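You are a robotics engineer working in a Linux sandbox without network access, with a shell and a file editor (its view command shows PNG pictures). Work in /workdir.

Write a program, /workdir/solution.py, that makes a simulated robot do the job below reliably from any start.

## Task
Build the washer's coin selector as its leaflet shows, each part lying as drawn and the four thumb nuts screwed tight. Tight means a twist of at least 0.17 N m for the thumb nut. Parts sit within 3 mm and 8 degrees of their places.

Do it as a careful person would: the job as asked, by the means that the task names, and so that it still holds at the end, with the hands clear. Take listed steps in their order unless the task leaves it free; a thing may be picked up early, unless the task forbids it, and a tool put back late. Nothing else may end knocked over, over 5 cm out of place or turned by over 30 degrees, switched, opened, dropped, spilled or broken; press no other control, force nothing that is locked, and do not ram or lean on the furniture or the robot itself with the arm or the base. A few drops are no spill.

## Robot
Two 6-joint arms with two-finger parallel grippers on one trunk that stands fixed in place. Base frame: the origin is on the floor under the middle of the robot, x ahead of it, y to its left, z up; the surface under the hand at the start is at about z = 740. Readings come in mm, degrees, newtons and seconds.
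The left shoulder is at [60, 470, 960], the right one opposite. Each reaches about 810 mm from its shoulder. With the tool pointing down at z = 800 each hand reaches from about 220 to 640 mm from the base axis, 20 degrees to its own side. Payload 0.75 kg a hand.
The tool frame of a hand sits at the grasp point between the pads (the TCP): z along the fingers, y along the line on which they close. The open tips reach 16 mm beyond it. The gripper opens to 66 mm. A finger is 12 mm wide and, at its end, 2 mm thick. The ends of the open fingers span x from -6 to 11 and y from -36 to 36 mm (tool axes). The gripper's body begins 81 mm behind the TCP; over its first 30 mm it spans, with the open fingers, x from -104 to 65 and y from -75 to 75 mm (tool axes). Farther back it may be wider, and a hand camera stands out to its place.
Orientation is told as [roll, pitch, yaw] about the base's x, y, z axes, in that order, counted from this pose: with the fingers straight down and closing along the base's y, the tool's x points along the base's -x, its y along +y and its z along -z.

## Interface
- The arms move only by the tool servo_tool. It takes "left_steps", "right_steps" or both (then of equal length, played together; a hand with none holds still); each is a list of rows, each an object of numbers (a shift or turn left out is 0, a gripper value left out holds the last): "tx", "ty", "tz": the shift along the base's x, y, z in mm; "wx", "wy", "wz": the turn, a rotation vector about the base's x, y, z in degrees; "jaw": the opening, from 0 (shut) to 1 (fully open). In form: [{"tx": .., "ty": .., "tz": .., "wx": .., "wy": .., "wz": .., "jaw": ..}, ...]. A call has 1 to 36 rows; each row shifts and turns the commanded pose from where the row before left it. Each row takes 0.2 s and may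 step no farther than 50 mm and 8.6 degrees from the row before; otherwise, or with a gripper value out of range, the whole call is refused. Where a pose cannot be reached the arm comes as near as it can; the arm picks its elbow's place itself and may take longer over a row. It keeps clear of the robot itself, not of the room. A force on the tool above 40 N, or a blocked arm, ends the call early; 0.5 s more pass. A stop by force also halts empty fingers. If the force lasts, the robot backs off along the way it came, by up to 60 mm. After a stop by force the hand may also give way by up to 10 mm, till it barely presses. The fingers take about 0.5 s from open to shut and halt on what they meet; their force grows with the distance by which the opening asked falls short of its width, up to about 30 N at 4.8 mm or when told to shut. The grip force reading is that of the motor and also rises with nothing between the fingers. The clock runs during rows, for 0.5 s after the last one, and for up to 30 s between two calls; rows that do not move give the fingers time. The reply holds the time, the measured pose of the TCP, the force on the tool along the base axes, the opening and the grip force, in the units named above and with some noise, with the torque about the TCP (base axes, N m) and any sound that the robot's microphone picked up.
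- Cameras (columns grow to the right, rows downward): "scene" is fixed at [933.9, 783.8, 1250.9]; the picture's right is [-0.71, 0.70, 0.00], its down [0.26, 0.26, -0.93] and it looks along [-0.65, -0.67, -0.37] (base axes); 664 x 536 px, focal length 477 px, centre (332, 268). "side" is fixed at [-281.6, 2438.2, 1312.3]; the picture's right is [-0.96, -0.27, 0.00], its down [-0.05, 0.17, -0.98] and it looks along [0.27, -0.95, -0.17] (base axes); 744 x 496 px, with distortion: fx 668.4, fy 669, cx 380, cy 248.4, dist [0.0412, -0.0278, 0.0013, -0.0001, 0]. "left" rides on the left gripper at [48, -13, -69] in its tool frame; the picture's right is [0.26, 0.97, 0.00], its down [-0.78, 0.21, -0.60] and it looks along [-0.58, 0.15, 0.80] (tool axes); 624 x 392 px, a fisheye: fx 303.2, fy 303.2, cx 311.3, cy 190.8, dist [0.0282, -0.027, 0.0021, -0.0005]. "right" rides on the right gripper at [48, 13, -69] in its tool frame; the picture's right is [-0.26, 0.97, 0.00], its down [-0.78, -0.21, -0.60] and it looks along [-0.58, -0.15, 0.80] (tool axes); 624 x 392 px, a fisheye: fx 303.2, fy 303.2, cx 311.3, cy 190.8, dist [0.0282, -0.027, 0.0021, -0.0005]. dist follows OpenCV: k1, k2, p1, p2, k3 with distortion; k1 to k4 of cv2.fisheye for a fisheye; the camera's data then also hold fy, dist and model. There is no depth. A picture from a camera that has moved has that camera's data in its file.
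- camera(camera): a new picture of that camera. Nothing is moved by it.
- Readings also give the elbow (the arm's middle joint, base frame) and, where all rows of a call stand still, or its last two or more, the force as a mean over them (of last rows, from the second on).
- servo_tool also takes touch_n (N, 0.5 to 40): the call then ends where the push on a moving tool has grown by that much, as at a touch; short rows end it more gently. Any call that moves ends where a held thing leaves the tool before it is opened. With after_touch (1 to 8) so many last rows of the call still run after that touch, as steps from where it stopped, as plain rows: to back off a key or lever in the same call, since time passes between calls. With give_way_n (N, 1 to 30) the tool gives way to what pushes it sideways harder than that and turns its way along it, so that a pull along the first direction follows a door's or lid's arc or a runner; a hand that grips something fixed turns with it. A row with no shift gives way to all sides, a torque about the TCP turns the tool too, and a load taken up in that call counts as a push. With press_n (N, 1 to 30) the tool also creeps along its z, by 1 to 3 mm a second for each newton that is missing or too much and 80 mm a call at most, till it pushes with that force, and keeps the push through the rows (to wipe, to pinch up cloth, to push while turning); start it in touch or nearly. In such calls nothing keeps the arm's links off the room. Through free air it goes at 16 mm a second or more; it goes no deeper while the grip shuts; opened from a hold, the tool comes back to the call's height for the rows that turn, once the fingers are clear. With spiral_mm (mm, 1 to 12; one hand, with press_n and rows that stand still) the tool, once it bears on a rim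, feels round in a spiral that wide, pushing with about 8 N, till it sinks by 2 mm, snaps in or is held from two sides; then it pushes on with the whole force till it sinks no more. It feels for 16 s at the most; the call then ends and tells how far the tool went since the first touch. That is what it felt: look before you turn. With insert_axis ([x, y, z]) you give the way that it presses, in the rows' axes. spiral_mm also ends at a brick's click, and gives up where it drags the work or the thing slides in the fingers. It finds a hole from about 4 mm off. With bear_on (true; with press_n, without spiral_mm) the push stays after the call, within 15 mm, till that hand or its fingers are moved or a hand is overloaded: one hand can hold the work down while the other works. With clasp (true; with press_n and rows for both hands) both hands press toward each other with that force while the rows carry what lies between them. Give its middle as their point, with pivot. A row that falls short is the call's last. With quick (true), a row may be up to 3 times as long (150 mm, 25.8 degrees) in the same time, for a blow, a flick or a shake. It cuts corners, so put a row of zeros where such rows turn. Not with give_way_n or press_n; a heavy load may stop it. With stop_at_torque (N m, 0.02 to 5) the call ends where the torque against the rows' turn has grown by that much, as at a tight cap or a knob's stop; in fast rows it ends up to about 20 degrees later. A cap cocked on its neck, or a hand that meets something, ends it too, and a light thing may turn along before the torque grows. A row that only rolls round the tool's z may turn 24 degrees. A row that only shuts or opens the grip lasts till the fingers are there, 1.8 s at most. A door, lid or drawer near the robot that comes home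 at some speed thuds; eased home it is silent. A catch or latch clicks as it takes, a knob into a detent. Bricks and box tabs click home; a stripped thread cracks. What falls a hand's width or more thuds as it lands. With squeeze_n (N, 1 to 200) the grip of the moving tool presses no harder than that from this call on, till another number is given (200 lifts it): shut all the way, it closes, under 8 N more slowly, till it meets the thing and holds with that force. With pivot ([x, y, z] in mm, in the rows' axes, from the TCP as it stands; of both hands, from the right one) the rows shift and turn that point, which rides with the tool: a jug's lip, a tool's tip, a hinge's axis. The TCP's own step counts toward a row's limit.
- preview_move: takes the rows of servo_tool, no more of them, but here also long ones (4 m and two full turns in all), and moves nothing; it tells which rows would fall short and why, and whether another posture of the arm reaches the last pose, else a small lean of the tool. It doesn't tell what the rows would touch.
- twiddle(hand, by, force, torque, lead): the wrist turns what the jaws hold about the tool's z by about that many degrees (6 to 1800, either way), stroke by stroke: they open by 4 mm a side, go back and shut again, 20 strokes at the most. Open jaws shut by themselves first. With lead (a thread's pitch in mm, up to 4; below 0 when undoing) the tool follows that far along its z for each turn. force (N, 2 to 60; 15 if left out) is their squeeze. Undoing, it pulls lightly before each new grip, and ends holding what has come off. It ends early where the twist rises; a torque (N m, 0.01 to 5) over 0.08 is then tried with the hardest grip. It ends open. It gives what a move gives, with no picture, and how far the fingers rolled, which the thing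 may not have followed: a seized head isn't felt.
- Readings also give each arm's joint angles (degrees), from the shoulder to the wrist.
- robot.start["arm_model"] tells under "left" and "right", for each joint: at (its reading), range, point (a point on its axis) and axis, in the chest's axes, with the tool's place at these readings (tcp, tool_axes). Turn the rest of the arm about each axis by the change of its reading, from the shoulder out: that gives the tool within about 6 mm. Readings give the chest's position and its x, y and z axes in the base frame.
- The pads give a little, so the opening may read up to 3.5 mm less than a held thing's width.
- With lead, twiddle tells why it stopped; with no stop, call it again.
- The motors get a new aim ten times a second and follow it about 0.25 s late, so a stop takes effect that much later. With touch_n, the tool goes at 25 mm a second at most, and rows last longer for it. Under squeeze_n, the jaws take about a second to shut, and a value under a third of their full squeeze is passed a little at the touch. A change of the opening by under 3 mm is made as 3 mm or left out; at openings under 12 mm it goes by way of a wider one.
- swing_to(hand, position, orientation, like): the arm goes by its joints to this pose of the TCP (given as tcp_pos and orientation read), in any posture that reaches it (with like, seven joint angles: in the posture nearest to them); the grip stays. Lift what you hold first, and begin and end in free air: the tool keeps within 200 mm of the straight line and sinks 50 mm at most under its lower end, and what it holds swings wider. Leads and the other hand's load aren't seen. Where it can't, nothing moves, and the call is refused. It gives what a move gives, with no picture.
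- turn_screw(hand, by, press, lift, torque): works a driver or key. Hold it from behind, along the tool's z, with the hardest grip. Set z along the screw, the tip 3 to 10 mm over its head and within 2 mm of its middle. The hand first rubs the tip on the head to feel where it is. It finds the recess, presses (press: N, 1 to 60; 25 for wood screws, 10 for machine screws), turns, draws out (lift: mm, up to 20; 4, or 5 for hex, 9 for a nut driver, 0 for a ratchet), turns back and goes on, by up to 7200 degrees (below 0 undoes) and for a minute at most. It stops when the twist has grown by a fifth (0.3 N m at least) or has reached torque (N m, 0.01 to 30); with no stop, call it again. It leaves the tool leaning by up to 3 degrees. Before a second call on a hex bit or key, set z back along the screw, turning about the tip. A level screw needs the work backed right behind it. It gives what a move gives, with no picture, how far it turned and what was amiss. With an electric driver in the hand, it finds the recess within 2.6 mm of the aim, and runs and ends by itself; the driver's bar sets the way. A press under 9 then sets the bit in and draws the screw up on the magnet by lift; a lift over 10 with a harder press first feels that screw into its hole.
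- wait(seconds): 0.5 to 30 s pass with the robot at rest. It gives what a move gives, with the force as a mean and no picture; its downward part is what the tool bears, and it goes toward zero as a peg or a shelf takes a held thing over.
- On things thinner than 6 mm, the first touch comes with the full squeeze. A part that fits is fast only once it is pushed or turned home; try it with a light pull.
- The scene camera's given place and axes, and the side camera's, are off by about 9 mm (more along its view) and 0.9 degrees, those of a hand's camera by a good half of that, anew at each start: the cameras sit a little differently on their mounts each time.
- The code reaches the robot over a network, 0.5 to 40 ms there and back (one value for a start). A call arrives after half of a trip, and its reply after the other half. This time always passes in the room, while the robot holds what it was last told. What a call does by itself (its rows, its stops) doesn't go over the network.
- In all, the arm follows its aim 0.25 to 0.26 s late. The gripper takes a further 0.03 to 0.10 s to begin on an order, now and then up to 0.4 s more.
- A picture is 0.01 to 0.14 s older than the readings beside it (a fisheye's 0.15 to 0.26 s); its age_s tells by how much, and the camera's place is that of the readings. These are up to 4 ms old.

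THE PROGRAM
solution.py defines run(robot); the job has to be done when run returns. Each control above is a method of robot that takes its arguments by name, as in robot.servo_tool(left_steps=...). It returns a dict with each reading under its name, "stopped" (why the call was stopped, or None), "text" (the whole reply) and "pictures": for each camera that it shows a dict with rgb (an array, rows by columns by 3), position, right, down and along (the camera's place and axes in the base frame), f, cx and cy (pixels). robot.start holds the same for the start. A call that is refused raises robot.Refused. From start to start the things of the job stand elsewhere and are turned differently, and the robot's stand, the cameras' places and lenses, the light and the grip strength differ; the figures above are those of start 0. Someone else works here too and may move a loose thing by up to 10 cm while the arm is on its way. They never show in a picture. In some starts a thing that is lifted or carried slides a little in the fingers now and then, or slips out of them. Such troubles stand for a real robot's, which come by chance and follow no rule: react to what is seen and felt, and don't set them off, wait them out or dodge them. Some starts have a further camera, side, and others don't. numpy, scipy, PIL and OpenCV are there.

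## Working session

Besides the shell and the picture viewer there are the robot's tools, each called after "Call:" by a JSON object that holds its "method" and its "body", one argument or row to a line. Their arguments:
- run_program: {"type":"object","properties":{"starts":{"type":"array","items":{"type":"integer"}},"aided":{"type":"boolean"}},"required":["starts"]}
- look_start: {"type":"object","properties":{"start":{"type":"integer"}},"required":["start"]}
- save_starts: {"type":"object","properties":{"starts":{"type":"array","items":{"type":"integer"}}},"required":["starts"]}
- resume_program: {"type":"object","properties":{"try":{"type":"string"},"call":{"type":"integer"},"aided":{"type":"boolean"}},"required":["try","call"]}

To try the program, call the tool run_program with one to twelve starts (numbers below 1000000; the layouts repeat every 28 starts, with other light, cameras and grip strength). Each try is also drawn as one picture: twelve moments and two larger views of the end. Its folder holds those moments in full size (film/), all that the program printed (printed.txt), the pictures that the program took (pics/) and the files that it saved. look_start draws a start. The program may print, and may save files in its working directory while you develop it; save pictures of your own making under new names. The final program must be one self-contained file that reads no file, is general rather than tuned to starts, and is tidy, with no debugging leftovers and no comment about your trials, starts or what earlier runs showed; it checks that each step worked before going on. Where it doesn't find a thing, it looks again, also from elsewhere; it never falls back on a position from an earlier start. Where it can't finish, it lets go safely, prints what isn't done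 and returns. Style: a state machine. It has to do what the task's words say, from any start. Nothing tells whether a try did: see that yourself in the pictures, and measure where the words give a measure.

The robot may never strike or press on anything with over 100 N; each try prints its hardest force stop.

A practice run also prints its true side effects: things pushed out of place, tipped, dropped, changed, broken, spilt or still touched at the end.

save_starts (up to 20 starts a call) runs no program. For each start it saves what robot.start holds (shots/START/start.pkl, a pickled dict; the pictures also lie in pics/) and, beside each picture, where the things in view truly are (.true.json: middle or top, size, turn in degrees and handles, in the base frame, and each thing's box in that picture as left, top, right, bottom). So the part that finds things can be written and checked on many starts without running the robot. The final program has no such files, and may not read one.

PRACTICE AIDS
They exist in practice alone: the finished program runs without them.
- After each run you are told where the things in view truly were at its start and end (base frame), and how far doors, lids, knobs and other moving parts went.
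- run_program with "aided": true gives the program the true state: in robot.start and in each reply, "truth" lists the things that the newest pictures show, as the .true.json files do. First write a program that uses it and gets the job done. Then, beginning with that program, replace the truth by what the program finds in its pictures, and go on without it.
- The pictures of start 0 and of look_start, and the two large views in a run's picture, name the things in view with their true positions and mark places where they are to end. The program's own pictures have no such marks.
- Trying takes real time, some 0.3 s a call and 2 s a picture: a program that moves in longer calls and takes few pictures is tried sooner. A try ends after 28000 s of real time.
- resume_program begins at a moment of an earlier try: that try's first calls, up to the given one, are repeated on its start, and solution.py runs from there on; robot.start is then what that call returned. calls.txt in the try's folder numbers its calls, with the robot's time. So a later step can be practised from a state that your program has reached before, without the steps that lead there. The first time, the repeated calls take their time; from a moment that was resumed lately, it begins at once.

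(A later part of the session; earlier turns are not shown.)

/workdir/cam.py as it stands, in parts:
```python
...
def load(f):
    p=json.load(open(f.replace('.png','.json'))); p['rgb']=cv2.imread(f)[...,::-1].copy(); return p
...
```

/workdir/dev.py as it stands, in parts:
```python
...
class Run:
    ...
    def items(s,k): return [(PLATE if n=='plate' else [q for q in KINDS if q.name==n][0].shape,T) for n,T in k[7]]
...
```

Call:
{"method": "run_program", "body": {
  "starts": [30,63,65,42,50,59,39,41,43,44,47,49],
  "aided": true
}}

```text
start 30: the program ran to its end; ended at 2257 s after 1331 calls; force stops 0; side effects: none; picture: runs/037_start30/film.png
truly, at the start (base frame, mm): long coin ramp middle [341.0, 4.0, 758.0], turned 4.0 degrees; short coin ramp middle [407.0, -255.0, 758.0], turned 27.0 degrees; parting wedge middle [640.0, -127.0, 746.0], turned -92.0 degrees; brake magnet middle [382.0, 122.0, 758.0], turned 68.0 degrees; gauge roller middle [572.0, -319.0, 758.0], turned 10.0 degrees; bounce anvil middle [604.0, -325.0, 758.0], turned 7.0 degrees; coin cradle middle [486.0, -136.0, 758.0], turned 71.0 degrees; return lever middle [316.0, -248.0, 758.0], turned 77.0 degrees; counting switch middle [382.0, -61.0, 758.0], turned 99.0 degrees; selector cover middle [540.0, 325.0, 776.0], turned -90.0 degrees; cover spacer middle [642.0, 302.0, 748.0], turned -126.0 degrees; cover spacer middle [356.0, 165.0, 759.0], turned 114.0 degrees; cover spacer middle [318.0, 357.0, 759.0], turned -116.0 degrees; cover spacer middle [374.0, 384.0, 759.0], turned 149.0 degrees; thumb nut middle [417.0, 178.0, 757.0], turned -68.0 degrees; thumb nut middle [361.0, 84.0, 757.0], turned -88.0 degrees
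truly, at the end (base frame, mm): long coin ramp middle [511.0, 83.0, 768.0], turned -105.0 degrees; short coin ramp middle [469.0, 12.0, 768.0], turned -73.0 degrees; parting wedge middle [435.0, 52.0, 768.0], turned -91.0 degrees; brake magnet middle [535.0, 44.0, 768.0], turned -151.0 degrees; gauge roller middle [512.0, 16.0, 768.0], turned 94.0 degrees; bounce anvil middle [493.0, -31.0, 768.0], turned 89.0 degrees; coin cradle middle [469.0, 74.0, 768.0], turned -91.0 degrees; return lever middle [475.0, 138.0, 768.0], turned -91.0 degrees; counting switch middle [437.0, 5.0, 768.0], turned -92.0 degrees; selector cover middle [483.0, 50.0, 788.0], turned -91.0 degrees; cover spacer middle [533.0, -33.0, 769.0], turned -115.0 degrees; cover spacer middle [430.0, 134.0, 769.0], turned -129.0 degrees; cover spacer middle [428.0, -32.0, 769.0], turned 36.0 degrees; cover spacer middle [536.0, 132.0, 769.0], turned -115.0 degrees; thumb nut middle [428.0, -32.0, 787.0], turned 105.0 degrees; thumb nut middle [534.0, -33.0, 787.0], turned -118.0 degrees
The coin selector is built.
MB 302 calls 1331 real 3846 cpu 74

start 63: the program ran to its end; ended at 2299 s after 1322 calls; force stops 0; side effects: none; picture: runs/037_start63/film.png
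truly, at the start (base frame, mm): long coin ramp middle [340.0, -104.0, 758.0], turned -5.0 degrees; short coin ramp middle [424.0, -272.0, 758.0], turned -91.0 degrees; parting wedge middle [636.0, 141.0, 746.0], turned -69.0 degrees; brake magnet middle [420.0, -205.0, 758.0], turned 129.0 degrees; gauge roller middle [385.0, -295.0, 758.0], turned -17.0 degrees; bounce anvil middle [543.0, -325.0, 758.0], turned 16.0 degrees; coin cradle middle [320.0, 174.0, 758.0], turned 170.0 degrees; return lever middle [319.0, -265.0, 758.0], turned -99.0 degrees; counting switch middle [591.0, -38.0, 758.0], turned -106.0 degrees; selector cover middle [540.0, 325.0, 776.0], turned -90.0 degrees; cover spacer middle [520.0, -83.0, 759.0], turned 99.0 degrees; cover spacer middle [582.0, 171.0, 759.0], turned 91.0 degrees; cover spacer middle [304.0, 322.0, 759.0], turned -84.0 degrees; cover spacer middle [396.0, 388.0, 759.0], turned -57.0 degrees; thumb nut middle [675.0, 306.0, 746.0], turned 154.0 degrees; thumb nut middle [297.0, 89.0, 757.0], turned 70.0 degrees
truly, at the end (base frame, mm): long coin ramp middle [512.0, 84.0, 768.0], turned -104.0 degrees; short coin ramp middle [472.0, 13.0, 768.0], turned 108.0 degrees; parting wedge middle [438.0, 50.0, 768.0], turned -90.0 degrees; brake magnet middle [537.0, 45.0, 768.0], turned 124.0 degrees; gauge roller middle [515.0, 17.0, 768.0], turned 57.0 degrees; bounce anvil middle [496.0, -32.0, 768.0], turned 90.0 degrees; coin cradle middle [471.0, 74.0, 768.0], turned -90.0 degrees; return lever middle [476.0, 138.0, 768.0], turned -90.0 degrees; counting switch middle [440.0, 5.0, 768.0], turned -89.0 degrees; selector cover middle [484.0, 51.0, 788.0], turned -90.0 degrees; cover spacer middle [537.0, -32.0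, 769.0], turned 27.0 degrees; cover spacer middle [431.0, 134.0, 769.0], turned -117.0 degrees; cover spacer middle [431.0, -32.0, 769.0], turned 11.0 degrees; cover spacer middle [537.0, 133.0, 769.0], turned -95.0 degrees; thumb nut middle [432.0, 134.0, 787.0], turned -127.0 degrees; thumb nut middle [537.0, -33.0, 787.0], turned 5.0 degrees
The coin selector is built.
MB 303 calls 1322 real 3809 cpu 80

start 65: the program ran to its end; ended at 2496 s after 1460 calls; force stops 0; side effects: none; picture: runs/037_start65/film.png
truly, at the start (base frame, mm): long coin ramp middle [519.0, -134.0, 758.0], turned 26.0 degrees; short coin ramp middle [374.0, -313.0, 758.0], turned -131.0 degrees; parting wedge middle [336.0, 109.0, 758.0], turned 90.0 degrees; brake magnet middle [618.0, 122.0, 758.0], turned -152.0 degrees; gauge roller middle [635.0, -301.0, 749.0], turned -89.0 degrees; bounce anvil middle [541.0, -311.0, 758.0], turned -45.0 degrees; coin cradle middle [653.0, -123.0, 747.0], turned 63.0 degrees; return lever middle [448.0, -356.0, 758.0], turned 75.0 degrees; counting switch middle [318.0, -202.0, 758.0], turned -142.0 degrees; selector cover middle [540.0, 325.0, 776.0], turned -90.0 degrees; cover spacer middle [304.0, 282.0, 759.0], turned 17.0 degrees; cover spacer middle [353.0, 284.0, 759.0], turned 100.0 degrees; cover spacer middle [420.0, 340.0, 759.0], turned -90.0 degrees; cover spacer middle [374.0, 464.0, 759.0], turned -125.0 degrees; thumb nut middle [339.0, 37.0, 757.0], turned 5.0 degrees; thumb nut middle [298.0, 60.0, 757.0], turned 83.0 degrees
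truly, at the end (base frame, mm): long coin ramp middle [513.0, 82.0, 768.0], turned -104.0 degrees; short coin ramp middle [473.0, 12.0, 768.0], turned -72.0 degrees; parting wedge middle [438.0, 49.0, 768.0], turned -91.0 degrees; brake magnet middle [537.0, 43.0, 768.0], turned 28.0 degrees; gauge roller middle [514.0, 15.0, 768.0], turned 124.0 degrees; bounce anvil middle [496.0, -33.0, 768.0], turned -90.0 degrees; coin cradle middle [471.0, 72.0, 768.0], turned -90.0 degrees; return lever middle [477.0, 137.0, 768.0], turned -90.0 degrees; counting switch middle [439.0, 3.0, 768.0], turned -90.0 degrees; selector cover middle [484.0, 49.0, 788.0], turned 90.0 degrees; cover spacer middle [537.0, -34.0, 769.0], turned -123.0 degrees; cover spacer middle [431.0, 132.0, 769.0], turned -171.0 degrees; cover spacer middle [431.0, -34.0, 769.0], turned -93.0 degrees; cover spacer middle [538.0, 132.0, 769.0], turned 37.0 degrees; thumb nut middle [431.0, -34.0, 787.0], turned 20.0 degrees; thumb nut middle [537.0, -34.0, 787.0], turned 35.0 degrees
The coin selector is built.
MB 302 calls 1460 real 4125 cpu 107

start 42: the program ran to its end; ended at 2346 s after 1361 calls; force stops 0; side effects: none; picture: runs/037_start42/film.png
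truly, at the start (base frame, mm): long coin ramp middle [411.0, -285.0, 758.0], turned -150.0 degrees; short coin ramp middle [357.0, -414.0, 758.0], turned 114.0 degrees; parting wedge middle [302.0, -274.0, 758.0], turned -164.0 degrees; brake magnet middle [614.0, -274.0, 758.0], turned 75.0 degrees; gauge roller middle [472.0, -385.0, 758.0], turned -12.0 degrees; bounce anvil middle [533.0, -378.0, 758.0], turned -41.0 degrees; coin cradle middle [605.0, -227.0, 758.0], turned -57.0 degrees; return lever middle [633.0, -431.0, 749.0], turned 90.0 degrees; counting switch middle [558.0, -282.0, 758.0], turned 67.0 degrees; selector cover middle [540.0, 225.0, 776.0], turned -90.0 degrees; cover spacer middle [382.0, -20.0, 759.0], turned -114.0 degrees; cover spacer middle [338.0, -5.0, 759.0], turned -31.0 degrees; cover spacer middle [444.0, 257.0, 759.0], turned -55.0 degrees; cover spacer middle [390.0, 408.0, 746.0], turned -177.0 degrees; thumb nut middle [349.0, 194.0, 757.0], turned -15.0 degrees; thumb nut middle [291.0, 89.0, 757.0], turned 101.0 degrees
truly, at the end (base frame, mm): long coin ramp middle [508.0, -20.0, 768.0], turned 74.0 degrees; short coin ramp middle [465.0, -89.0, 768.0], turned 105.0 degrees; parting wedge middle [432.0, -49.0, 768.0], turned -93.0 degrees; brake magnet middle [532.0, -59.0, 768.0], turned 14.0 degrees; gauge roller middle [507.0, -87.0, 768.0], turned -77.0 degrees; bounce anvil middle [487.0, -134.0, 768.0], turned 87.0 degrees; coin cradle middle [466.0, -28.0, 768.0], turned -92.0 degrees; return lever middle [474.0, 36.0, 768.0], turned -92.0 degrees; counting switch middle [432.0, -96.0, 768.0], turned -92.0 degrees; selector cover middle [479.0, -52.0, 788.0], turned -93.0 degrees; cover spacer middle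 [528.0, -136.0, 769.0], turned 38.0 degrees; cover spacer middle [422.0, -132.0, 769.0], turned -108.0 degrees; cover spacer middle [430.0, 34.0, 769.0], turned 67.0 degrees; cover spacer middle [535.0, 29.0, 769.0], turned 8.0 degrees; thumb nut middle [422.0, -132.0, 787.0], turned -10.0 degrees; thumb nut middle [528.0, -137.0, 787.0], turned 65.0 degrees
The coin selector is built.
MB 303 calls 1361 real 3926 cpu 145

start 50: the program ran to its end; ended at 2285 s after 1295 calls; force stops 0; side effects: none; picture: runs/037_start50/film.png
truly, at the start (base frame, mm): long coin ramp middle [611.0, -139.0, 758.0], turned -158.0 degrees; short coin ramp middle [502.0, -539.0, 758.0], turned 168.0 degrees; parting wedge middle [660.0, -76.0, 747.0], turned -18.0 degrees; brake magnet middle [585.0, -239.0, 758.0], turned -113.0 degrees; gauge roller middle [395.0, -473.0, 758.0], turned 36.0 degrees; bounce anvil middle [459.0, -463.0, 758.0], turned 100.0 degrees; coin cradle middle [529.0, -351.0, 758.0], turned 156.0 degrees; return lever middle [632.0, -475.0, 749.0], turned 82.0 degrees; counting switch middle [651.0, -282.0, 747.0], turned 67.0 degrees; selector cover middle [540.0, 125.0, 776.0], turned -90.0 degrees; cover spacer middle [589.0, -71.0, 759.0], turned 141.0 degrees; cover spacer middle [387.0, -171.0, 759.0], turned 141.0 degrees; cover spacer middle [288.0, 156.0, 759.0], turned -2.0 degrees; cover spacer middle [391.0, 310.0, 746.0], turned 1.0 degrees; thumb nut middle [313.0, -250.0, 757.0], turned -135.0 degrees; thumb nut middle [323.0, -151.0, 757.0], turned -108.0 degrees
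truly, at the end (base frame, mm): long coin ramp middle [512.0, -116.0, 768.0], turned -103.0 degrees; short coin ramp middle [473.0, -188.0, 768.0], turned 109.0 degrees; parting wedge middle [438.0, -150.0, 768.0], turned -89.0 degrees; brake magnet middle [537.0, -155.0, 768.0], turned 33.0 degrees; gauge roller middle [515.0, -183.0, 768.0], turned 107.0 degrees; bounce anvil middle [497.0, -231.0, 768.0], turned -90.0 degrees; coin cradle middle [471.0, -127.0, 768.0], turned -90.0 degrees; return lever middle [475.0, -62.0, 768.0], turned -89.0 degrees; counting switch middle [441.0, -196.0, 768.0], turned -90.0 degrees; selector cover middle [485.0, -149.0, 788.0], turned -90.0 degrees; cover spacer middle [432.0, -233.0, 769.0], turned -149.0 degrees; cover spacer middle [538.0, -231.0, 769.0], turned -87.0 degrees; cover spacer middle [431.0, -67.0, 769.0], turned -157.0 degrees; cover spacer middle [537.0, -65.0, 769.0], turned 174.0 degrees; thumb nut middle [539.0, -232.0, 787.0], turned 21.0 degrees; thumb nut middle [433.0, -233.0, 787.0], turned -125.0 degrees
The coin selector is built.
MB 304 calls 1295 real 3954 cpu 153

start 59: the program ran to its end; ended at 2346 s after 1446 calls; force stops 0; side effects: none; picture: runs/037_start59/film.png
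truly, at the start (base frame, mm): long coin ramp middle [575.0, -198.0, 758.0], turned -74.0 degrees; short coin ramp middle [510.0, -510.0, 746.0], turned 176.0 degrees; parting wedge middle [327.0, -170.0, 758.0], turned 104.0 degrees; brake magnet middle [392.0, -271.0, 758.0], turned -93.0 degrees; gauge roller middle [548.0, -427.0, 758.0], turned -70.0 degrees; bounce anvil middle [595.0, -396.0, 758.0], turned -147.0 degrees; coin cradle middle [632.0, -159.0, 750.0], turned -69.0 degrees; return lever middle [427.0, -410.0, 758.0], turned 169.0 degrees; counting switch middle [371.0, -52.0, 758.0], turned -107.0 degrees; selector cover middle [540.0, 225.0, 776.0], turned -90.0 degrees; cover spacer middle [604.0, -60.0, 759.0], turned -84.0 degrees; cover spacer middle [377.0, 30.0, 759.0], turned -170.0 degrees; cover spacer middle [315.0, 292.0, 759.0], turned 80.0 degrees; cover spacer middle [431.0, 324.0, 759.0], turned -104.0 degrees; thumb nut middle [579.0, 88.0, 757.0], turned -111.0 degrees; thumb nut middle [307.0, 54.0, 757.0], turned 1.0 degrees
truly, at the end (base frame, mm): long coin ramp middle [505.0, -8.0, 768.0], turned -103.0 degrees; short coin ramp middle [467.0, -81.0, 768.0], turned 110.0 degrees; parting wedge middle [430.0, -42.0, 768.0], turned -89.0 degrees; brake magnet middle [531.0, -47.0, 768.0], turned 106.0 degrees; gauge roller middle [508.0, -75.0, 768.0], turned -113.0 degrees; bounce anvil middle [491.0, -124.0, 768.0], turned -89.0 degrees; coin cradle middle [463.0, -20.0, 768.0], turned -89.0 degrees; return lever middle [468.0, 45.0, 768.0], turned -89.0 degrees; counting switch middle [434.0, -89.0, 768.0], turned -89.0 degrees; selector cover middle [477.0, -41.0, 788.0], turned -89.0 degrees; cover spacer middle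 [427.0, -126.0, 769.0], turned 23.0 degrees; cover spacer middle [532.0, -124.0, 769.0], turned -141.0 degrees; cover spacer middle [423.0, 40.0, 769.0], turned -146.0 degrees; cover spacer middle [529.0, 42.0, 769.0], turned 112.0 degrees; thumb nut middle [423.0, 40.0, 787.0], turned 141.0 degrees; thumb nut middle [532.0, -124.0, 787.0], turned -72.0 degrees
The coin selector is built.
MB 302 calls 1446 real 3841 cpu 74

start 39: the program ran to its end; ended at 2194 s after 1275 calls; force stops 0; side effects: none; picture: runs/037_start39/film.png
truly, at the start (base frame, mm): long coin ramp middle [613.0, -177.0, 758.0], turned 89.0 degrees; short coin ramp middle [443.0, -272.0, 758.0], turned -45.0 degrees; parting wedge middle [564.0, -118.0, 758.0], turned -5.0 degrees; brake magnet middle [642.0, -161.0, 747.0], turned 76.0 degrees; gauge roller middle [426.0, -318.0, 758.0], turned -180.0 degrees; bounce anvil middle [485.0, -323.0, 758.0], turned -2.0 degrees; coin cradle middle [641.0, 121.0, 751.0], turned 114.0 degrees; return lever middle [338.0, -246.0, 758.0], turned -119.0 degrees; counting switch middle [465.0, -195.0, 758.0], turned -136.0 degrees; selector cover middle [540.0, 325.0, 776.0], turned -90.0 degrees; cover spacer middle [399.0, 307.0, 759.0], turned 115.0 degrees; cover spacer middle [294.0, 255.0, 759.0], turned -146.0 degrees; cover spacer middle [420.0, 340.0, 759.0], turned -90.0 degrees; cover spacer middle [401.0, 464.0, 759.0], turned -37.0 degrees; thumb nut middle [573.0, 192.0, 757.0], turned 55.0 degrees; thumb nut middle [355.0, 259.0, 757.0], turned 11.0 degrees
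truly, at the end (base frame, mm): long coin ramp middle [514.0, 82.0, 768.0], turned 76.0 degrees; short coin ramp middle [474.0, 12.0, 768.0], turned 108.0 degrees; parting wedge middle [439.0, 50.0, 768.0], turned -90.0 degrees; brake magnet middle [540.0, 43.0, 768.0], turned -177.0 degrees; gauge roller middle [516.0, 15.0, 768.0], turned 149.0 degrees; bounce anvil middle [498.0, -32.0, 768.0], turned -90.0 degrees; coin cradle middle [473.0, 73.0, 768.0], turned -90.0 degrees; return lever middle [478.0, 136.0, 768.0], turned -90.0 degrees; counting switch middle [441.0, 3.0, 768.0], turned -90.0 degrees; selector cover middle [487.0, 48.0, 788.0], turned -90.0 degrees; cover spacer middle [540.0, 132.0, 769.0], turned 23.0 degrees; cover spacer middle [539.0, -34.0, 769.0], turned -71.0 degrees; cover spacer middle [434.0, 132.0, 769.0], turned -109.0 degrees; cover spacer middle [433.0, -34.0, 769.0], turned 172.0 degrees; thumb nut middle [433.0, -34.0, 787.0], turned 84.0 degrees; thumb nut middle [433.0, 132.0, 787.0], turned 73.0 degrees
The coin selector is built.
MB 304 calls 1275 real 3649 cpu 93

start 41: the program ran to its end; ended at 2332 s after 1417 calls; force stops 0; side effects: none; picture: runs/037_start41/film.png
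truly, at the start (base frame, mm): long coin ramp middle [335.0, -52.0, 758.0], turned -114.0 degrees; short coin ramp middle [604.0, -297.0, 758.0], turned -115.0 degrees; parting wedge middle [582.0, -110.0, 758.0], turned -175.0 degrees; brake magnet middle [387.0, -57.0, 758.0], turned 52.0 degrees; gauge roller middle [479.0, -380.0, 758.0], turned -22.0 degrees; bounce anvil middle [524.0, -375.0, 758.0], turned 44.0 degrees; coin cradle middle [643.0, -174.0, 747.0], turned 10.0 degrees; return lever middle [409.0, -300.0, 758.0], turned -170.0 degrees; counting switch middle [403.0, -177.0, 758.0], turned 15.0 degrees; selector cover middle [540.0, 325.0, 776.0], turned -90.0 degrees; cover spacer middle [607.0, 118.0, 759.0], turned -146.0 degrees; cover spacer middle [318.0, 243.0, 759.0], turned -27.0 degrees; cover spacer middle [427.0, 324.0, 759.0], turned -146.0 degrees; cover spacer middle [329.0, 458.0, 759.0], turned 102.0 degrees; thumb nut middle [308.0, 126.0, 757.0], turned -122.0 degrees; thumb nut middle [365.0, 19.0, 757.0], turned -143.0 degrees
truly, at the end (base frame, mm): long coin ramp middle [513.0, 84.0, 768.0], turned -104.0 degrees; short coin ramp middle [474.0, 13.0, 768.0], turned -72.0 degrees; parting wedge middle [438.0, 51.0, 768.0], turned -90.0 degrees; brake magnet middle [538.0, 45.0, 768.0], turned 131.0 degrees; gauge roller middle [515.0, 17.0, 768.0], turned -168.0 degrees; bounce anvil middle [497.0, -31.0, 768.0], turned 90.0 degrees; coin cradle middle [472.0, 73.0, 768.0], turned -90.0 degrees; return lever middle [477.0, 137.0, 768.0], turned -90.0 degrees; counting switch middle [441.0, 5.0, 768.0], turned -90.0 degrees; selector cover middle [485.0, 50.0, 788.0], turned 90.0 degrees; cover spacer middle [538.0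, -32.0, 769.0], turned -23.0 degrees; cover spacer middle [432.0, 133.0, 769.0], turned 77.0 degrees; cover spacer middle [432.0, -32.0, 769.0], turned 145.0 degrees; cover spacer middle [539.0, 133.0, 769.0], turned -124.0 degrees; thumb nut middle [433.0, -32.0, 787.0], turned 27.0 degrees; thumb nut middle [539.0, -32.0, 787.0], turned 178.0 degrees
The coin selector is built.
MB 305 calls 1417 real 3836 cpu 76

start 43: the program ran to its end; ended at 2509 s after 1466 calls; force stops 0; side effects: none; picture: runs/037_start43/film.png
truly, at the start (base frame, mm): long coin ramp middle [642.0, -233.0, 753.0], turned -29.0 degrees; short coin ramp middle [507.0, -365.0, 758.0], turned 159.0 degrees; parting wedge middle [317.0, -8.0, 758.0], turned -132.0 degrees; brake magnet middle [388.0, -65.0, 758.0], turned 98.0 degrees; gauge roller middle [388.0, -374.0, 758.0], turned 121.0 degrees; bounce anvil middle [394.0, -449.0, 758.0], turned -162.0 degrees; coin cradle middle [564.0, -309.0, 758.0], turned -6.0 degrees; return lever middle [606.0, -397.0, 758.0], turned 124.0 degrees; counting switch middle [301.0, -150.0, 758.0], turned -72.0 degrees; selector cover middle [540.0, 225.0, 776.0], turned -90.0 degrees; cover spacer middle [446.0, 211.0, 759.0], turned -143.0 degrees; cover spacer middle [390.0, 47.0, 759.0], turned -172.0 degrees; cover spacer middle [295.0, 303.0, 759.0], turned -56.0 degrees; cover spacer middle [341.0, 368.0, 759.0], turned 82.0 degrees; thumb nut middle [587.0, 19.0, 757.0], turned -142.0 degrees; thumb nut middle [355.0, -105.0, 757.0], turned 92.0 degrees
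truly, at the end (base frame, mm): long coin ramp middle [509.0, -18.0, 768.0], turned 74.0 degrees; short coin ramp middle [466.0, -88.0, 768.0], turned 106.0 degrees; parting wedge middle [433.0, -49.0, 768.0], turned -92.0 degrees; brake magnet middle [532.0, -57.0, 768.0], turned 167.0 degrees; gauge roller middle [508.0, -85.0, 768.0], turned 120.0 degrees; bounce anvil middle [488.0, -133.0, 768.0], turned 88.0 degrees; coin cradle middle [467.0, -27.0, 768.0], turned -92.0 degrees; return lever middle [474.0, 37.0, 768.0], turned -92.0 degrees; counting switch middle [433.0, -94.0, 768.0], turned -91.0 degrees; selector cover middle [480.0, -51.0, 788.0], turned -92.0 degrees; cover spacer middle [424.0, -132.0, 769.0], turned -137.0 degrees; cover spacer middle [530.0, -135.0, 769.0], turned -130.0 degrees; cover spacer middle [429.0, 34.0, 769.0], turned -8.0 degrees; cover spacer middle [535.0, 31.0, 769.0], turned -175.0 degrees; thumb nut middle [530.0, -135.0, 787.0], turned 33.0 degrees; thumb nut middle [424.0, -132.0, 787.0], turned 63.0 degrees
The coin selector is built.
MB 305 calls 1466 real 4163 cpu 118

start 44: the program ran to its end; ended at 2288 s after 1326 calls; force stops 0; side effects: none; picture: runs/037_start44/film.png
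truly, at the start (base frame, mm): long coin ramp middle [612.0, 81.0, 758.0], turned 140.0 degrees; short coin ramp middle [445.0, -313.0, 758.0], turned -100.0 degrees; parting wedge middle [638.0, -125.0, 747.0], turned -16.0 degrees; brake magnet middle [536.0, -201.0, 758.0], turned 104.0 degrees; gauge roller middle [450.0, -253.0, 758.0], turned 106.0 degrees; bounce anvil middle [359.0, -282.0, 758.0], turned -32.0 degrees; coin cradle middle [353.0, 182.0, 758.0], turned 74.0 degrees; return lever middle [502.0, -364.0, 758.0], turned -7.0 degrees; counting switch middle [525.0, -102.0, 758.0], turned -148.0 degrees; selector cover middle [540.0, 325.0, 776.0], turned -90.0 degrees; cover spacer middle [597.0, -43.0, 759.0], turned 153.0 degrees; cover spacer middle [395.0, 95.0, 759.0], turned -60.0 degrees; cover spacer middle [296.0, 372.0, 759.0], turned -38.0 degrees; cover spacer middle [365.0, 472.0, 759.0], turned -77.0 degrees; thumb nut middle [416.0, 215.0, 757.0], turned 78.0 degrees; thumb nut middle [319.0, 103.0, 757.0], turned -27.0 degrees
truly, at the end (base frame, mm): long coin ramp middle [511.0, 85.0, 768.0], turned 76.0 degrees; short coin ramp middle [472.0, 13.0, 768.0], turned 108.0 degrees; parting wedge middle [437.0, 51.0, 768.0], turned -90.0 degrees; brake magnet middle [537.0, 45.0, 768.0], turned 108.0 degrees; gauge roller middle [514.0, 18.0, 768.0], turned 30.0 degrees; bounce anvil middle [496.0, -30.0, 768.0], turned 90.0 degrees; coin cradle middle [470.0, 75.0, 768.0], turned -90.0 degrees; return lever middle [475.0, 139.0, 768.0], turned -90.0 degrees; counting switch middle [439.0, 5.0, 768.0], turned -89.0 degrees; selector cover middle [483.0, 52.0, 788.0], turned -90.0 degrees; cover spacer middle [536.0, -31.0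, 769.0], turned -173.0 degrees; cover spacer middle [430.0, -32.0, 769.0], turned -176.0 degrees; cover spacer middle [536.0, 134.0, 769.0], turned 51.0 degrees; cover spacer middle [430.0, 134.0, 769.0], turned -6.0 degrees; thumb nut middle [430.0, -32.0, 787.0], turned -164.0 degrees; thumb nut middle [536.0, 134.0, 787.0], turned -110.0 degrees
The coin selector is built.
MB 304 calls 1326 real 3817 cpu 89

start 47: the program ran to its end; ended at 2115 s after 1203 calls; force stops 0; side effects: none; picture: runs/037_start47/film.png
truly, at the start (base frame, mm): long coin ramp middle [372.0, -182.0, 758.0], turned 46.0 degrees; short coin ramp middle [535.0, -512.0, 758.0], turned 134.0 degrees; parting wedge middle [351.0, -324.0, 758.0], turned -10.0 degrees; brake magnet middle [424.0, -240.0, 758.0], turned -2.0 degrees; gauge roller middle [476.0, -402.0, 758.0], turned -31.0 degrees; bounce anvil middle [593.0, -477.0, 758.0], turned -138.0 degrees; coin cradle middle [649.0, -300.0, 747.0], turned -67.0 degrees; return lever middle [405.0, -467.0, 758.0], turned 140.0 degrees; counting switch middle [304.0, -7.0, 758.0], turned -154.0 degrees; selector cover middle [540.0, 175.0, 776.0], turned -90.0 degrees; cover spacer middle [451.0, 164.0, 759.0], turned -15.0 degrees; cover spacer middle [289.0, 155.0, 759.0], turned -133.0 degrees; cover spacer middle [397.0, 176.0, 759.0], turned -162.0 degrees; cover spacer middle [505.0, 307.0, 759.0], turned -132.0 degrees; thumb nut middle [293.0, 68.0, 757.0], turned 92.0 degrees; thumb nut middle [378.0, -15.0, 757.0], turned -21.0 degrees
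truly, at the end (base frame, mm): long coin ramp middle [508.0, -67.0, 768.0], turned -102.0 degrees; short coin ramp middle [471.0, -139.0, 768.0], turned 110.0 degrees; parting wedge middle [434.0, -103.0, 768.0], turned -88.0 degrees; brake magnet middle [534.0, -105.0, 768.0], turned 85.0 degrees; gauge roller middle [512.0, -134.0, 768.0], turned 29.0 degrees; bounce anvil middle [496.0, -182.0, 768.0], turned 92.0 degrees; coin cradle middle [467.0, -79.0, 768.0], turned -88.0 degrees; return lever middle [470.0, -15.0, 768.0], turned -87.0 degrees; counting switch middle [438.0, -148.0, 768.0], turned -88.0 degrees; selector cover middle [480.0, -102.0, 788.0], turned -88.0 degrees; cover spacer middle [425.0, -19.0, 769.0], turned 111.0 degrees; cover spacer middle [537.0, -182.0, 769.0], turned 140.0 degrees; cover spacer middle [431.0, -186.0, 769.0], turned 49.0 degrees; cover spacer middle [531.0, -16.0, 769.0], turned 50.0 degrees; thumb nut middle [537.0, -182.0, 787.0], turned 81.0 degrees; thumb nut middle [431.0, -186.0, 787.0], turned -143.0 degrees
The coin selector is built.
MB 304 calls 1203 real 3530 cpu 83

start 49: the program ran to its end; ended at 2268 s after 1342 calls; force stops 0; side effects: none; picture: runs/037_start49/film.png
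truly, at the start (base frame, mm): long coin ramp middle [626.0, -123.0, 755.0], turned 128.0 degrees; short coin ramp middle [357.0, -418.0, 758.0], turned -139.0 degrees; parting wedge middle [371.0, -224.0, 758.0], turned -13.0 degrees; brake magnet middle [633.0, -184.0, 747.0], turned 8.0 degrees; gauge roller middle [419.0, -459.0, 758.0], turned -172.0 degrees; bounce anvil middle [442.0, -341.0, 758.0], turned 89.0 degrees; coin cradle middle [591.0, -301.0, 758.0], turned 82.0 degrees; return lever middle [487.0, -502.0, 757.0], turned 22.0 degrees; counting switch middle [381.0, 32.0, 758.0], turned 94.0 degrees; selector cover middle [540.0, 225.0, 776.0], turned -90.0 degrees; cover spacer middle [396.0, -37.0, 759.0], turned -70.0 degrees; cover spacer middle [506.0, 78.0, 759.0], turned -42.0 degrees; cover spacer middle [389.0, 256.0, 759.0], turned 149.0 degrees; cover spacer middle [407.0, 386.0, 759.0], turned -156.0 degrees; thumb nut middle [376.0, -156.0, 757.0], turned -147.0 degrees; thumb nut middle [337.0, -8.0, 757.0], turned 176.0 degrees
truly, at the end (base frame, mm): long coin ramp middle [513.0, -18.0, 768.0], turned 76.0 degrees; short coin ramp middle [473.0, -89.0, 768.0], turned 108.0 degrees; parting wedge middle [438.0, -50.0, 768.0], turned -90.0 degrees; brake magnet middle [538.0, -56.0, 768.0], turned 73.0 degrees; gauge roller middle [514.0, -84.0, 768.0], turned -58.0 degrees; bounce anvil middle [496.0, -133.0, 768.0], turned -91.0 degrees; coin cradle middle [471.0, -27.0, 768.0], turned -89.0 degrees; return lever middle [478.0, 37.0, 768.0], turned -90.0 degrees; counting switch middle [440.0, -96.0, 768.0], turned -90.0 degrees; selector cover middle [484.0, -49.0, 788.0], turned -90.0 degrees; cover spacer middle [432.0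, -133.0, 769.0], turned 110.0 degrees; cover spacer middle [537.0, -133.0, 769.0], turned 24.0 degrees; cover spacer middle [538.0, 33.0, 769.0], turned -153.0 degrees; cover spacer middle [432.0, 33.0, 769.0], turned 144.0 degrees; thumb nut middle [538.0, -133.0, 787.0], turned -177.0 degrees; thumb nut middle [432.0, -133.0, 787.0], turned 16.0 degrees
The coin selector is built.
MB 304 calls 1342 real 3713 cpu 85
```

```bash
cd /workdir && cat > t68.py <<'E'
"""true final tilt and place of each part, from the truth of an aided run"""
import pickle,sys,glob,numpy as np
for d in sorted(glob.glob('runs/'+sys.argv[1]+'*')):
    log=pickle.load(open(d+'/log.pkl','rb'))
    tr=[(e[1],e[3]['truth']) for e in log if e[0]!='keep' and e[3].get('truth')]
    if not tr: print(d,'no truth');continue
    last={}
    for n,t in tr[-14:]:
        things=t['things'] if isinstance(t,dict) else t
        for x in things:
            c=x.get('centre')
            if c: last[(x['name'],round(c[0]/20),round(c[1]/20))]=x
    seen={}
    for x in last.values(): seen.setdefault(x['name'],[]).append(x)
    print(d[5:],len(tr),'; '.join(f"{k.split()[-1]}x{len(v)}"+''.join(f" TILT{x['tilt']}" for x in v if x.get('tilt',0)>3) for k,v in sorted(seen.items())))
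E
python3 t68.py 037
```

```text
037_start30 1331 anvilx1; magnetx1; cradlex1; switchx1; spacerx4; rollerx1; rampx1; wedgex1; leverx1; coverx1; rampx1; nutx2
037_start39 1275 anvilx1; magnetx1; cradlex1; switchx1; spacerx4; rollerx1; rampx1; wedgex1; leverx1; coverx1; rampx1; nutx2
037_start41 1417 anvilx1; magnetx1; cradlex1; switchx1; spacerx4; rollerx1; rampx1; wedgex1; leverx1; coverx1; rampx1; nutx2
037_start42 1361 anvilx1; magnetx1; cradlex1; switchx1; spacerx4; rollerx1; rampx1; wedgex1; leverx1; coverx1; rampx1; nutx2
037_start43 1466 anvilx1; magnetx1; cradlex1; switchx1; spacerx4; rollerx1; rampx1; wedgex1; leverx1; coverx1; rampx1; nutx2
037_start44 1326 anvilx1; magnetx1; cradlex1; switchx1; spacerx4; rollerx1; rampx1; wedgex1; leverx1; coverx1; rampx1; nutx2
037_start47 1203 anvilx1; magnetx1; cradlex1; switchx1; spacerx4; rollerx1; rampx1; wedgex1; leverx1; coverx1; rampx1; nutx2
037_start49 1342 anvilx1; magnetx1; cradlex1; switchx1; spacerx4; rollerx1; rampx1; wedgex1; leverx1; coverx1; rampx1; nutx2
037_start50 1295 anvilx1; magnetx1; cradlex1; switchx1; spacerx4; rollerx1; rampx1; wedgex1; leverx1; coverx1; rampx1; nutx2
037_start59 1446 anvilx1; magnetx1; cradlex1; switchx1; spacerx4; rollerx1; rampx1; wedgex1; leverx1; coverx1; rampx1; nutx2
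037_start63 1322 anvilx1; magnetx1; cradlex1; switchx1; spacerx4; rollerx1; rampx1; wedgex1; leverx1; coverx1; rampx1; nutx2
037_start65 1460 anvilx1; magnetx1; cradlex1; switchx1; spacerx4; rollerx1; rampx1; wedgex1; leverx1; coverx1; rampx1; nutx2
```

```bash
cd /workdir && python3 dg.py 037 | sed -E 's/\[[0-9]+! (nip|stroke)[^]]*\] ?//g; s/TURN_NU/T/g; s/ (INSPECT|TQ)//g; s/SET_DOW/SD/g; s/servo_tool stopped in row [0-9]+ \((left|right) hand\): the held thing left the tool[^]]*/left/g' | cut -c1-1500; for d in runs/037*; do echo -n "$d: "; grep "! nip" $d/notes.txt | awk '{printf "%s ",$NF}'; echo; done
```

```text
037_start30 (1329) SURVEY |71 roller R25/25 P1(xy0.4,t1) P1(xy0.6,t4) p7(xy0.8,t1) p10(xy0.7,t0) C.82 |119 shortr R20/20 C.94 |152 longra L15/15 [163 left] SLIPPED [163! slipped] SEARCH |171 longra L10/10 C.91 |203 anvil R20/19 P2(xy0.9,t0) C.87(z-1.5,xy0.9,a0) |240 magnet L20/20 C.63 |281 wedge R>28/52 SD |300 wedge L0/0 C.88 |332 switch R10/10 C.71 |370 lever R>0/0 SD |388 lever L0/0 C.77 |420 cradle R>0/0 SD |439 cradle L0/0 C.79 |478 spacer L0/0 C.76 |515 spacer L5/5 C.67 |549 spacer L15/15 C.61 |583 spacer L35/35 s0.5 C.62 |620 cover L10/11 C.60 |652 nut L0/0 C.77 Tx8 |790 nut L5/5 C.78 Tx14 |948 nut L15/15 P4(xy1.0,t1) C.52(z3.7,xy0.9,a5) Tx8 |1096 nut R20/20 C.85 Tx20 FINISH 

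037_start39 (1273) SURVEY SEARCH |75 roller R25/25 SLID P4(xy1.5,t3) C.72 |118 shortr R20/20 C.84 |147 longra R>20/19 SD |165 longra L10/10 C.91 |197 anvil R15/15 P1(xy0.5,t1) C.62 |235 magnet R35/35 SD |253 magnet L20/20 C.68 |289 wedge R20/20 C.75 |319 switch R10/10 C.86 |356 lever R>0/0 SD |377 lever L0/0 C.77 |409 cradle L>35/52 SLID SD |427 cradle L0/0 C.83 |458 spacer L0/0 C.73 |495 spacer L5/5 SLID s0.5 C.70 |536 spacer L15/15 SLID s0.5 C.71(z-0.9,xy1.4,a2) |568 spacer L34/35 SLID s0.5 C.59 |612 cover L10/10 s0.5 C.55 |641 nut L0/0 C.74 Tx8 |761 nut L5/5 C.61 Tx8 |894 nut L15/15 C.79 Tx8 |1016 nut L35/35 s0.5 s0.4x3 s0.5 s0.4 SLID p12(xy1.7,t9) C.76 Tx20 FINISH 

037_start41 (1415) SURVEY |71 roller R25/25 C.87 |97 shortr R20/20 C.93 |125 longra L10/10 C.89 |163 anvil R20/20 C.86 |195 magnet L19/20 C.68(z-1.9,xy0.6,a1) |225 wedge R25/25 SD |246 wedge L0/0 C.84 |281 switch R10/10 C.72 |313 lever R>0/0 SD |331 lever L5/5 P4(xy0.4,t0) C.73 |365 cradle R>20/20 SD |385 cradle L0/0 C.76 |425 spacer L0/0 C.77 |456 spacer L15/15 C.65 |493 spacer L4/5 C.67 |530 spacer L35/35 SLID SD |550 spacer R20/20 P1(xy0.5,t0) P1(xy0.5,t1) P2(xy0.5,t1) P2(xy0.6,t1) P1(xy0.4,t1) P1(xy0.5,t1) P0(xy2.9,t1) P0(xy3.8,t1) P2(xy1.0,t0) P2(xy1.3,t0) P1(xy0.2,t0) P1(xy0.1,t1) P0(xy4.1,t0) P0(xy4.4,t0) p8(xy2.7,t2) p36(xy0.4,t2) C.67 |685 cover L10/10 near0.44 s0.5x2 C.60 |723 nut L0/0 C.74 Tx8 |849 nut L4/5 C.69 Tx13 |1007 nut L14/15 C.79(z4.3,xy1.6,a2) Tx8 |1146 nut R25/25 C.85 Tx24 FINISH 

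037_start42 (1359) SURVEY SEARCHx2 |79 roller R4/5 C.87 |104 shortr R1/0 C.86 |129 longra R20/20 C.84 |166 anvil R0/0 C.85 |204 magnet R15/17 C.62 |239 wedge R0/0 C.82 |270 switch R0/0 C.74 |298 lever R>23/11 SD |316 lever R>10/52 SD |336 lever L10/10 C.75 |365 cradle R10/10 SD |384 cradle R10/10 C.80 |418 spacer R0/0 s0.5 C.71 |452 spacer L0/0 s0.5 C.76 |481 spacer R4/5 s0.5 C.60 |511 spacer L>50/34 SD |533 spacer L20/20 C.62 |579 cover L35/35 SLID C.55 |620 nut L0/0 C.80 Tx8 |768 nut R10/10 C.86 Tx5 [842! doubt nut 2.80] C.87(z5.7,xy2.7,a0) Tx4 |924 nut L20/20 SLID SD |946 nut R0/0 SLID P2(xy1.1,t17) p5(xy1.6,t0) p11(xy0.6,t0) C.60 Tx8 |1083 nut L20/20 C.74 Tx24 FINISH 

037_start43 (1464) SURVEY SEARCH |75 roller R5/5 C.80 |113 shortr R0/0 C.89 |147 longra R>25/24 SD |165 longra R20/20 C.87 |193 anvil R0/0 C.78 |221 magnet R14/15 P2(xy0.8,t0) P2(xy0.7,t1) P2(xy0.7,t2) P2(xy0.9,t2)x2 [277 servo_tool the right tool went since the first touch: [-1.0, 0.1, 0.1]] P1(xy1.3,t2) P2(xy1.0,t0) P2(xy0.2,t1) P2(xy1.1,t1) P2(xy1.0,t2) P2(xy0.7,t1) [326 servo_tool the right tool went since the first touch: [-1.6, -1.0, 0.3]] P1(xy1.1,t3) P2(xy1.1,t1) P2(xy0.8,t1) P1(xy4.6,t2) P0(xy4.7,t1) SD |369 magnet R15/15 C.60 |408 wedge R0/1 P-1(xy1.0,t1) C.70 |447 switch R0/0 C.76 |472 lever R25/25 C.74 |504 cradle R10/10 C.76 |541 spacer L0/0 C.78 |576 spacer R10/10 C.59 |619 spacer L20/20 P1(xy0.4,t3) p11(xy0.8,t8) s0.5 C.73 |659 spacer L35/35 C.61 |699 cover L30/30 C.46 |734 nut L0/0 [744 left] SLIPPED [744! slipped] SEARCH |752 nut L0/0 C.79 Tx8 |876 nut R0/0 C.83 Tx8 |1004 nut L20/20 |1008 nut L>35/43 SD |1028 nut L>40/38 SD [1044 left] SLIPPED [1044! slipped] SEARCH |1052 nut L20/20 C.58(z7.0,xy1.4,a3) Tx21 |1266 nut L>35/23 SD |1284 nut R0/0 P3(xy0.4,t0) C.54 Tx8 [1414! doubt nut -0.04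] C.55(z2.8,xy1.3,a2) T FINISH 

037_start44 (1324) SURVEY |71 roller R24/25 C.78 |99 shortr R20/20 C.87 |128 longra L25/25 C.94 |160 anvil R15/15 P2(xy2.8,t3) P2(xy2.9,t3) p4(xy0.7,t3)x2 C.79 |215 magnet R35/36 SD |236 magnet L15/15 C.69 |275 wedge R>25/11 SD |294 wedge L0/0 C.86 |326 switch R10/10 |329 switch R10/10 C.87 |360 lever R>1/0 SD |378 lever L0/0 C.79 |419 cradle L0/0 C.86 |447 spacer L0/0 C.75 |481 spacer L5/4 C.72 |521 spacer L15/15 s0.5 C.76 |555 spacer R30/30 P1(xy0.5,t1) P2(xy0.7,t1) P2(xy0.5,t0) P2(xy0.8,t1) p8(xy1.1,t1) p36(xy1.4,t2) C.62 |631 cover L5/5 SLID P2(xy1.4,t6) p12(xy1.7,t1) p19(xy1.5,t0) C.62 |688 nut L0/0 C.86 Tx8 |803 nut L0/0 SLID C.78 Tx8 |920 nut L15/15 [933 left] SLIPPED [933! slipped] SEARCH |941 nut L15/15 C.76 Tx8 |1076 nut L30/30 P3(xy2.2,t1) P2(xy3.0,t1) p4(xy2.1,t2) p13(xy1.8,t2) C.62 Tx21 FINISH 

037_start47 (1201) SURVEY SEARCHx2 |80 roller R0/0 C.85 |105 shortr R0/0 C.92 |130 longra R10/10 C.83 |161 anvil R0/0 C.82 |195 magnet R5/5 P2(xy0.6,t2) C.65 |229 wedge R0/1 P0(xy0.7,t1) C.83 |265 switch R0/0 C.74 |300 lever R15/15 C.74 |331 cradle R10/11 P2(xy1.0,t0) C.80 |361 spacer L10/10 C.67 |399 spacer R25/25 SLID C.59 |437 spacer L30/30 C.67 |475 spacer L>0/0 SD |493 spacer R0/0 C.69 |536 cover L>35/35 SD |555 cover R0/0 C.50 |587 nut R0/0 C.84 Tx8 |705 nut R1/3 C.58 Tx8 |817 nut L15/15 C.87 Tx8 |948 nut L30/30 C.72 Tx24 Icove.71(z-0.4,xy1.4,a0) FINISH 

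037_start49 (1340) SURVEY |71 roller R4/4 C.85 |106 shortr R0/0 C.89 |143 longra R>35/35 SD |161 longra R20/20 C.86 |193 anvil R0/0 C.79 |230 magnet R18/17 C.60 |265 wedge R0/0 C.87 |302 switch R5/5 SD |320 switch R0/0 C.72 |357 lever R>23/11 SD |377 lever L5/5 C.70 |415 cradle R10/10 C.82 |450 spacer R0/0 C.68 |478 spacer L0/0 C.73 |507 spacer L20/20 P4(xy0.1,t1) C.67 |540 spacer L>5/5 SD |559 spacer R0/0 s0.5 C.61 |601 cover L30/30 P3(xy0.9,t0) C.58(z-0.6,xy1.3,a0) |635 nut R0/0 seen0.06 SEARCH |644 nut R0/0 C.71 Tx8 |772 nut L0/0 C.78 Tx8 |894 nut R5/5 C.72(z4.8,xy1.3,a2) Tx8 |1028 nut L20/20 C.68 Tx28 Icove.65(z-0.1,xy1.3,a0) FINISH 

037_start50 (1293) SURVEY SEARCHx2 |79 roller R0/0 C.88 |104 shortr R0/0 C.87 |132 longra R20/20 C.91 |163 anvil R0/0 C.69 |192 magnet R0/0 C.66 |227 wedge R40/40 SD |248 wedge R0/0 C.74 |276 switch R15/15 C.78 |307 lever R>24/11 SD |325 lever R>10/52 SD [344 servo_tool right hand out of reach, approached as far as the arm can: ro] |344 lever R0/0 SLID p8(xy0.9,t0) p12(xy0.8,t1) C.77 |387 cradle R0/0 P3(xy0.3,t0) C.85 |421 spacer R0/0 C.66 |458 spacer L>45/34 SD |481 spacer R15/15 P0(xy0.9,t0) P1(xy0.4,t5) P0(xy0.4,t1) P1(xy0.4,t2) P2(xy1.9,t6) SLID p8(xy2.3,t0) s0.5 p36(xy0.8,t1) C.68 |553 spacer L20/20 s0.4 C.69 |588 spacer R25/25 C.64 |627 cover L>5/5 SD |647 cover R0/0 C.60 |682 nut R0/0 C.86 Tx8 |809 nut R0/0 C.83 Tx8 |937 nut L20/20 C.79 Tx8 |1061 nut R25/25 s0.5x5 C.71 Tx19 FINISH 

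037_start59 (1444) SURVEY |71 roller R5/5 C.81 |102 shortr R>45/32 SD |120 shortr R0/0 C.88 |157 longra R20/20 C.89 |189 anvil R0/0 C.77 |223 magnet R15/15 C.68 |251 wedge R0/0 C.82 |288 switch R0/0 C.84 |325 lever R>0/0 SD |343 lever L10/10 C.69 |381 cradle R>25/37 SD |403 cradle R10/10 C.84 |434 spacer L0/0 C.71 |472 spacer R5/5 C.70 |512 spacer L20/20 P-1(xy1.9,t1) P-0(xy3.1,t3) P0(xy0.1,t1) P1(xy0.6,t2) p8(xy1.6,t1) s0.4 p36(xy0.2,t3) C.69 |587 spacer R30/30 C.74 |629 cover L35/35 C.60 |667 nut R5/5 C.68 Tx13 |836 nut L20/20 C.75 Tx23 |1111 nut L20/20 C.54(z0.6,xy1.3,a5) Tx2 [1177! doubt nut -0.97] C.67(z4.0,xy0.7,a6) Tx6 |1273 nut L35/35 SLID P3(xy2.4,t0) P4(xy2.9,t1) p5(xy0.6,t1) p14(xy1.2,t1) C.66 Tx8 FINISH 

037_start63 (1320) SURVEY |71 roller R24/25 C.83 |108 shortr R20/20 C.91 |146 longra L21/20 C.85 |177 anvil R15/15 C.85 |206 magnet R34/35 SD |227 magnet L20/20 C.68 |263 wedge L>35/52 SD |285 wedge L0/0 |288 wedge L>15/52 SD |307 wedge L0/0 C.85 |343 switch R35/35 C.78 |369 lever R>0/0 SD |387 lever L0/0 C.78 |419 cradle L0/0 C.76 |450 spacer L5/5 C.72 |488 spacer L10/9 C.70 |519 spacer L15/15 C.69 |550 spacer R20/20 SLID s0.5 C.65 |598 cover L10/10 s0.5 C.61 |627 nut L5/5 C.63 Tx14 |796 nut L15/15 C.70 Tx8 |930 nut L20/20 P3(xy0.6,t0) C.80 Tx8 |1058 nut R20/20 C.83 Tx19 [1232! doubt nut 0.40] C.83(z0.4,xy0.3,a1) Tx2 FINISH 

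037_start65 (1458) SURVEY |71 roller R>20/20 near0.20 [83! give up hold] |85 roller R>25/13 SD |104 roller R>35/31 SD |122 roller L20/20 P1(xy1.1,t3) P1(xy0.7,t6) P1(xy0.1,t1) P1(xy0.3,t1) P1(xy0.3,t0) [179 servo_tool the left tool went since the first touch: [-0.5,x2 -9.2] |] p10(xy0.1,t1) p10(xy0.4,t0) C.83 |188 shortr R20/20 C.92 |220 longra R>1/0 SD |238 longra L15/15 C.88 |279 anvil R15/15 C.80 |321 magnet L>27/31 [331! give up hold] |333 magnet L>31/27 SLID SD |355 magnet L20/20 C.75 |387 wedge L0/0 C.88 |424 switch R10/10 C.90 |462 lever R>1/0 SD |480 lever L5/5 C.76 |512 cradle R>35/23 SD |531 cradle L0/0 C.78 |568 spacer L0/0 C.79 |602 spacer L4/5 SLID C.69 |639 spacer L14/15 C.71 |673 spacer L35/35 P4(xy1.2,t1) C.70 |725 cover L10/10 s0.5x3 C.69(z18.6,xy4.1,a2) C.60(z18.7,xy4.1,a2)x2 [761! not home] |770 cover L15/15 C.64 |802 nut L0/0 C.76 Tx8 |931 nut L5/5 C.77 Tx14 |1084 nut R0/0 C.82 Tx8 |1211 nut R20/20 C.82 Tx21 FINISH 

runs/037_start30: 0.29 0.27 0.27 0.32 0.34 0.36 0.34 0.45 
runs/037_start39: 0.31 0.35 0.34 0.31 0.30 0.31 0.37 0.33 
runs/037_start41: 0.27 0.34 0.31 0.35 0.31 0.31 0.28 0.35 
runs/037_start42: 0.29 0.27 0.27 0.27 0.29 0.36 0.37 0.40 
runs/037_start43: 0.43 0.41 0.30 0.38 0.31 0.27 0.33 0.31 0.36 
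runs/037_start44: 0.39 0.40 0.31 0.29 0.29 0.34 0.35 0.49 
runs/037_start47: 0.35 0.31 0.35 0.29 0.41 0.36 0.34 0.48 
runs/037_start49: 0.38 0.31 0.30 0.35 0.27 0.33 0.31 0.35 
runs/037_start50: 0.38 0.43 0.33 0.36 0.31 0.34 0.23 0.30 
runs/037_start59: 0.34 0.33 0.28 0.49 0.33 0.34 0.36 0.36 
runs/037_start63: 0.36 0.38 0.33 0.37 0.30 0.32 0.27 0.26 
runs/037_start65: 0.30 0.32 0.34 0.34 0.29 0.30 0.35 0.40 
```

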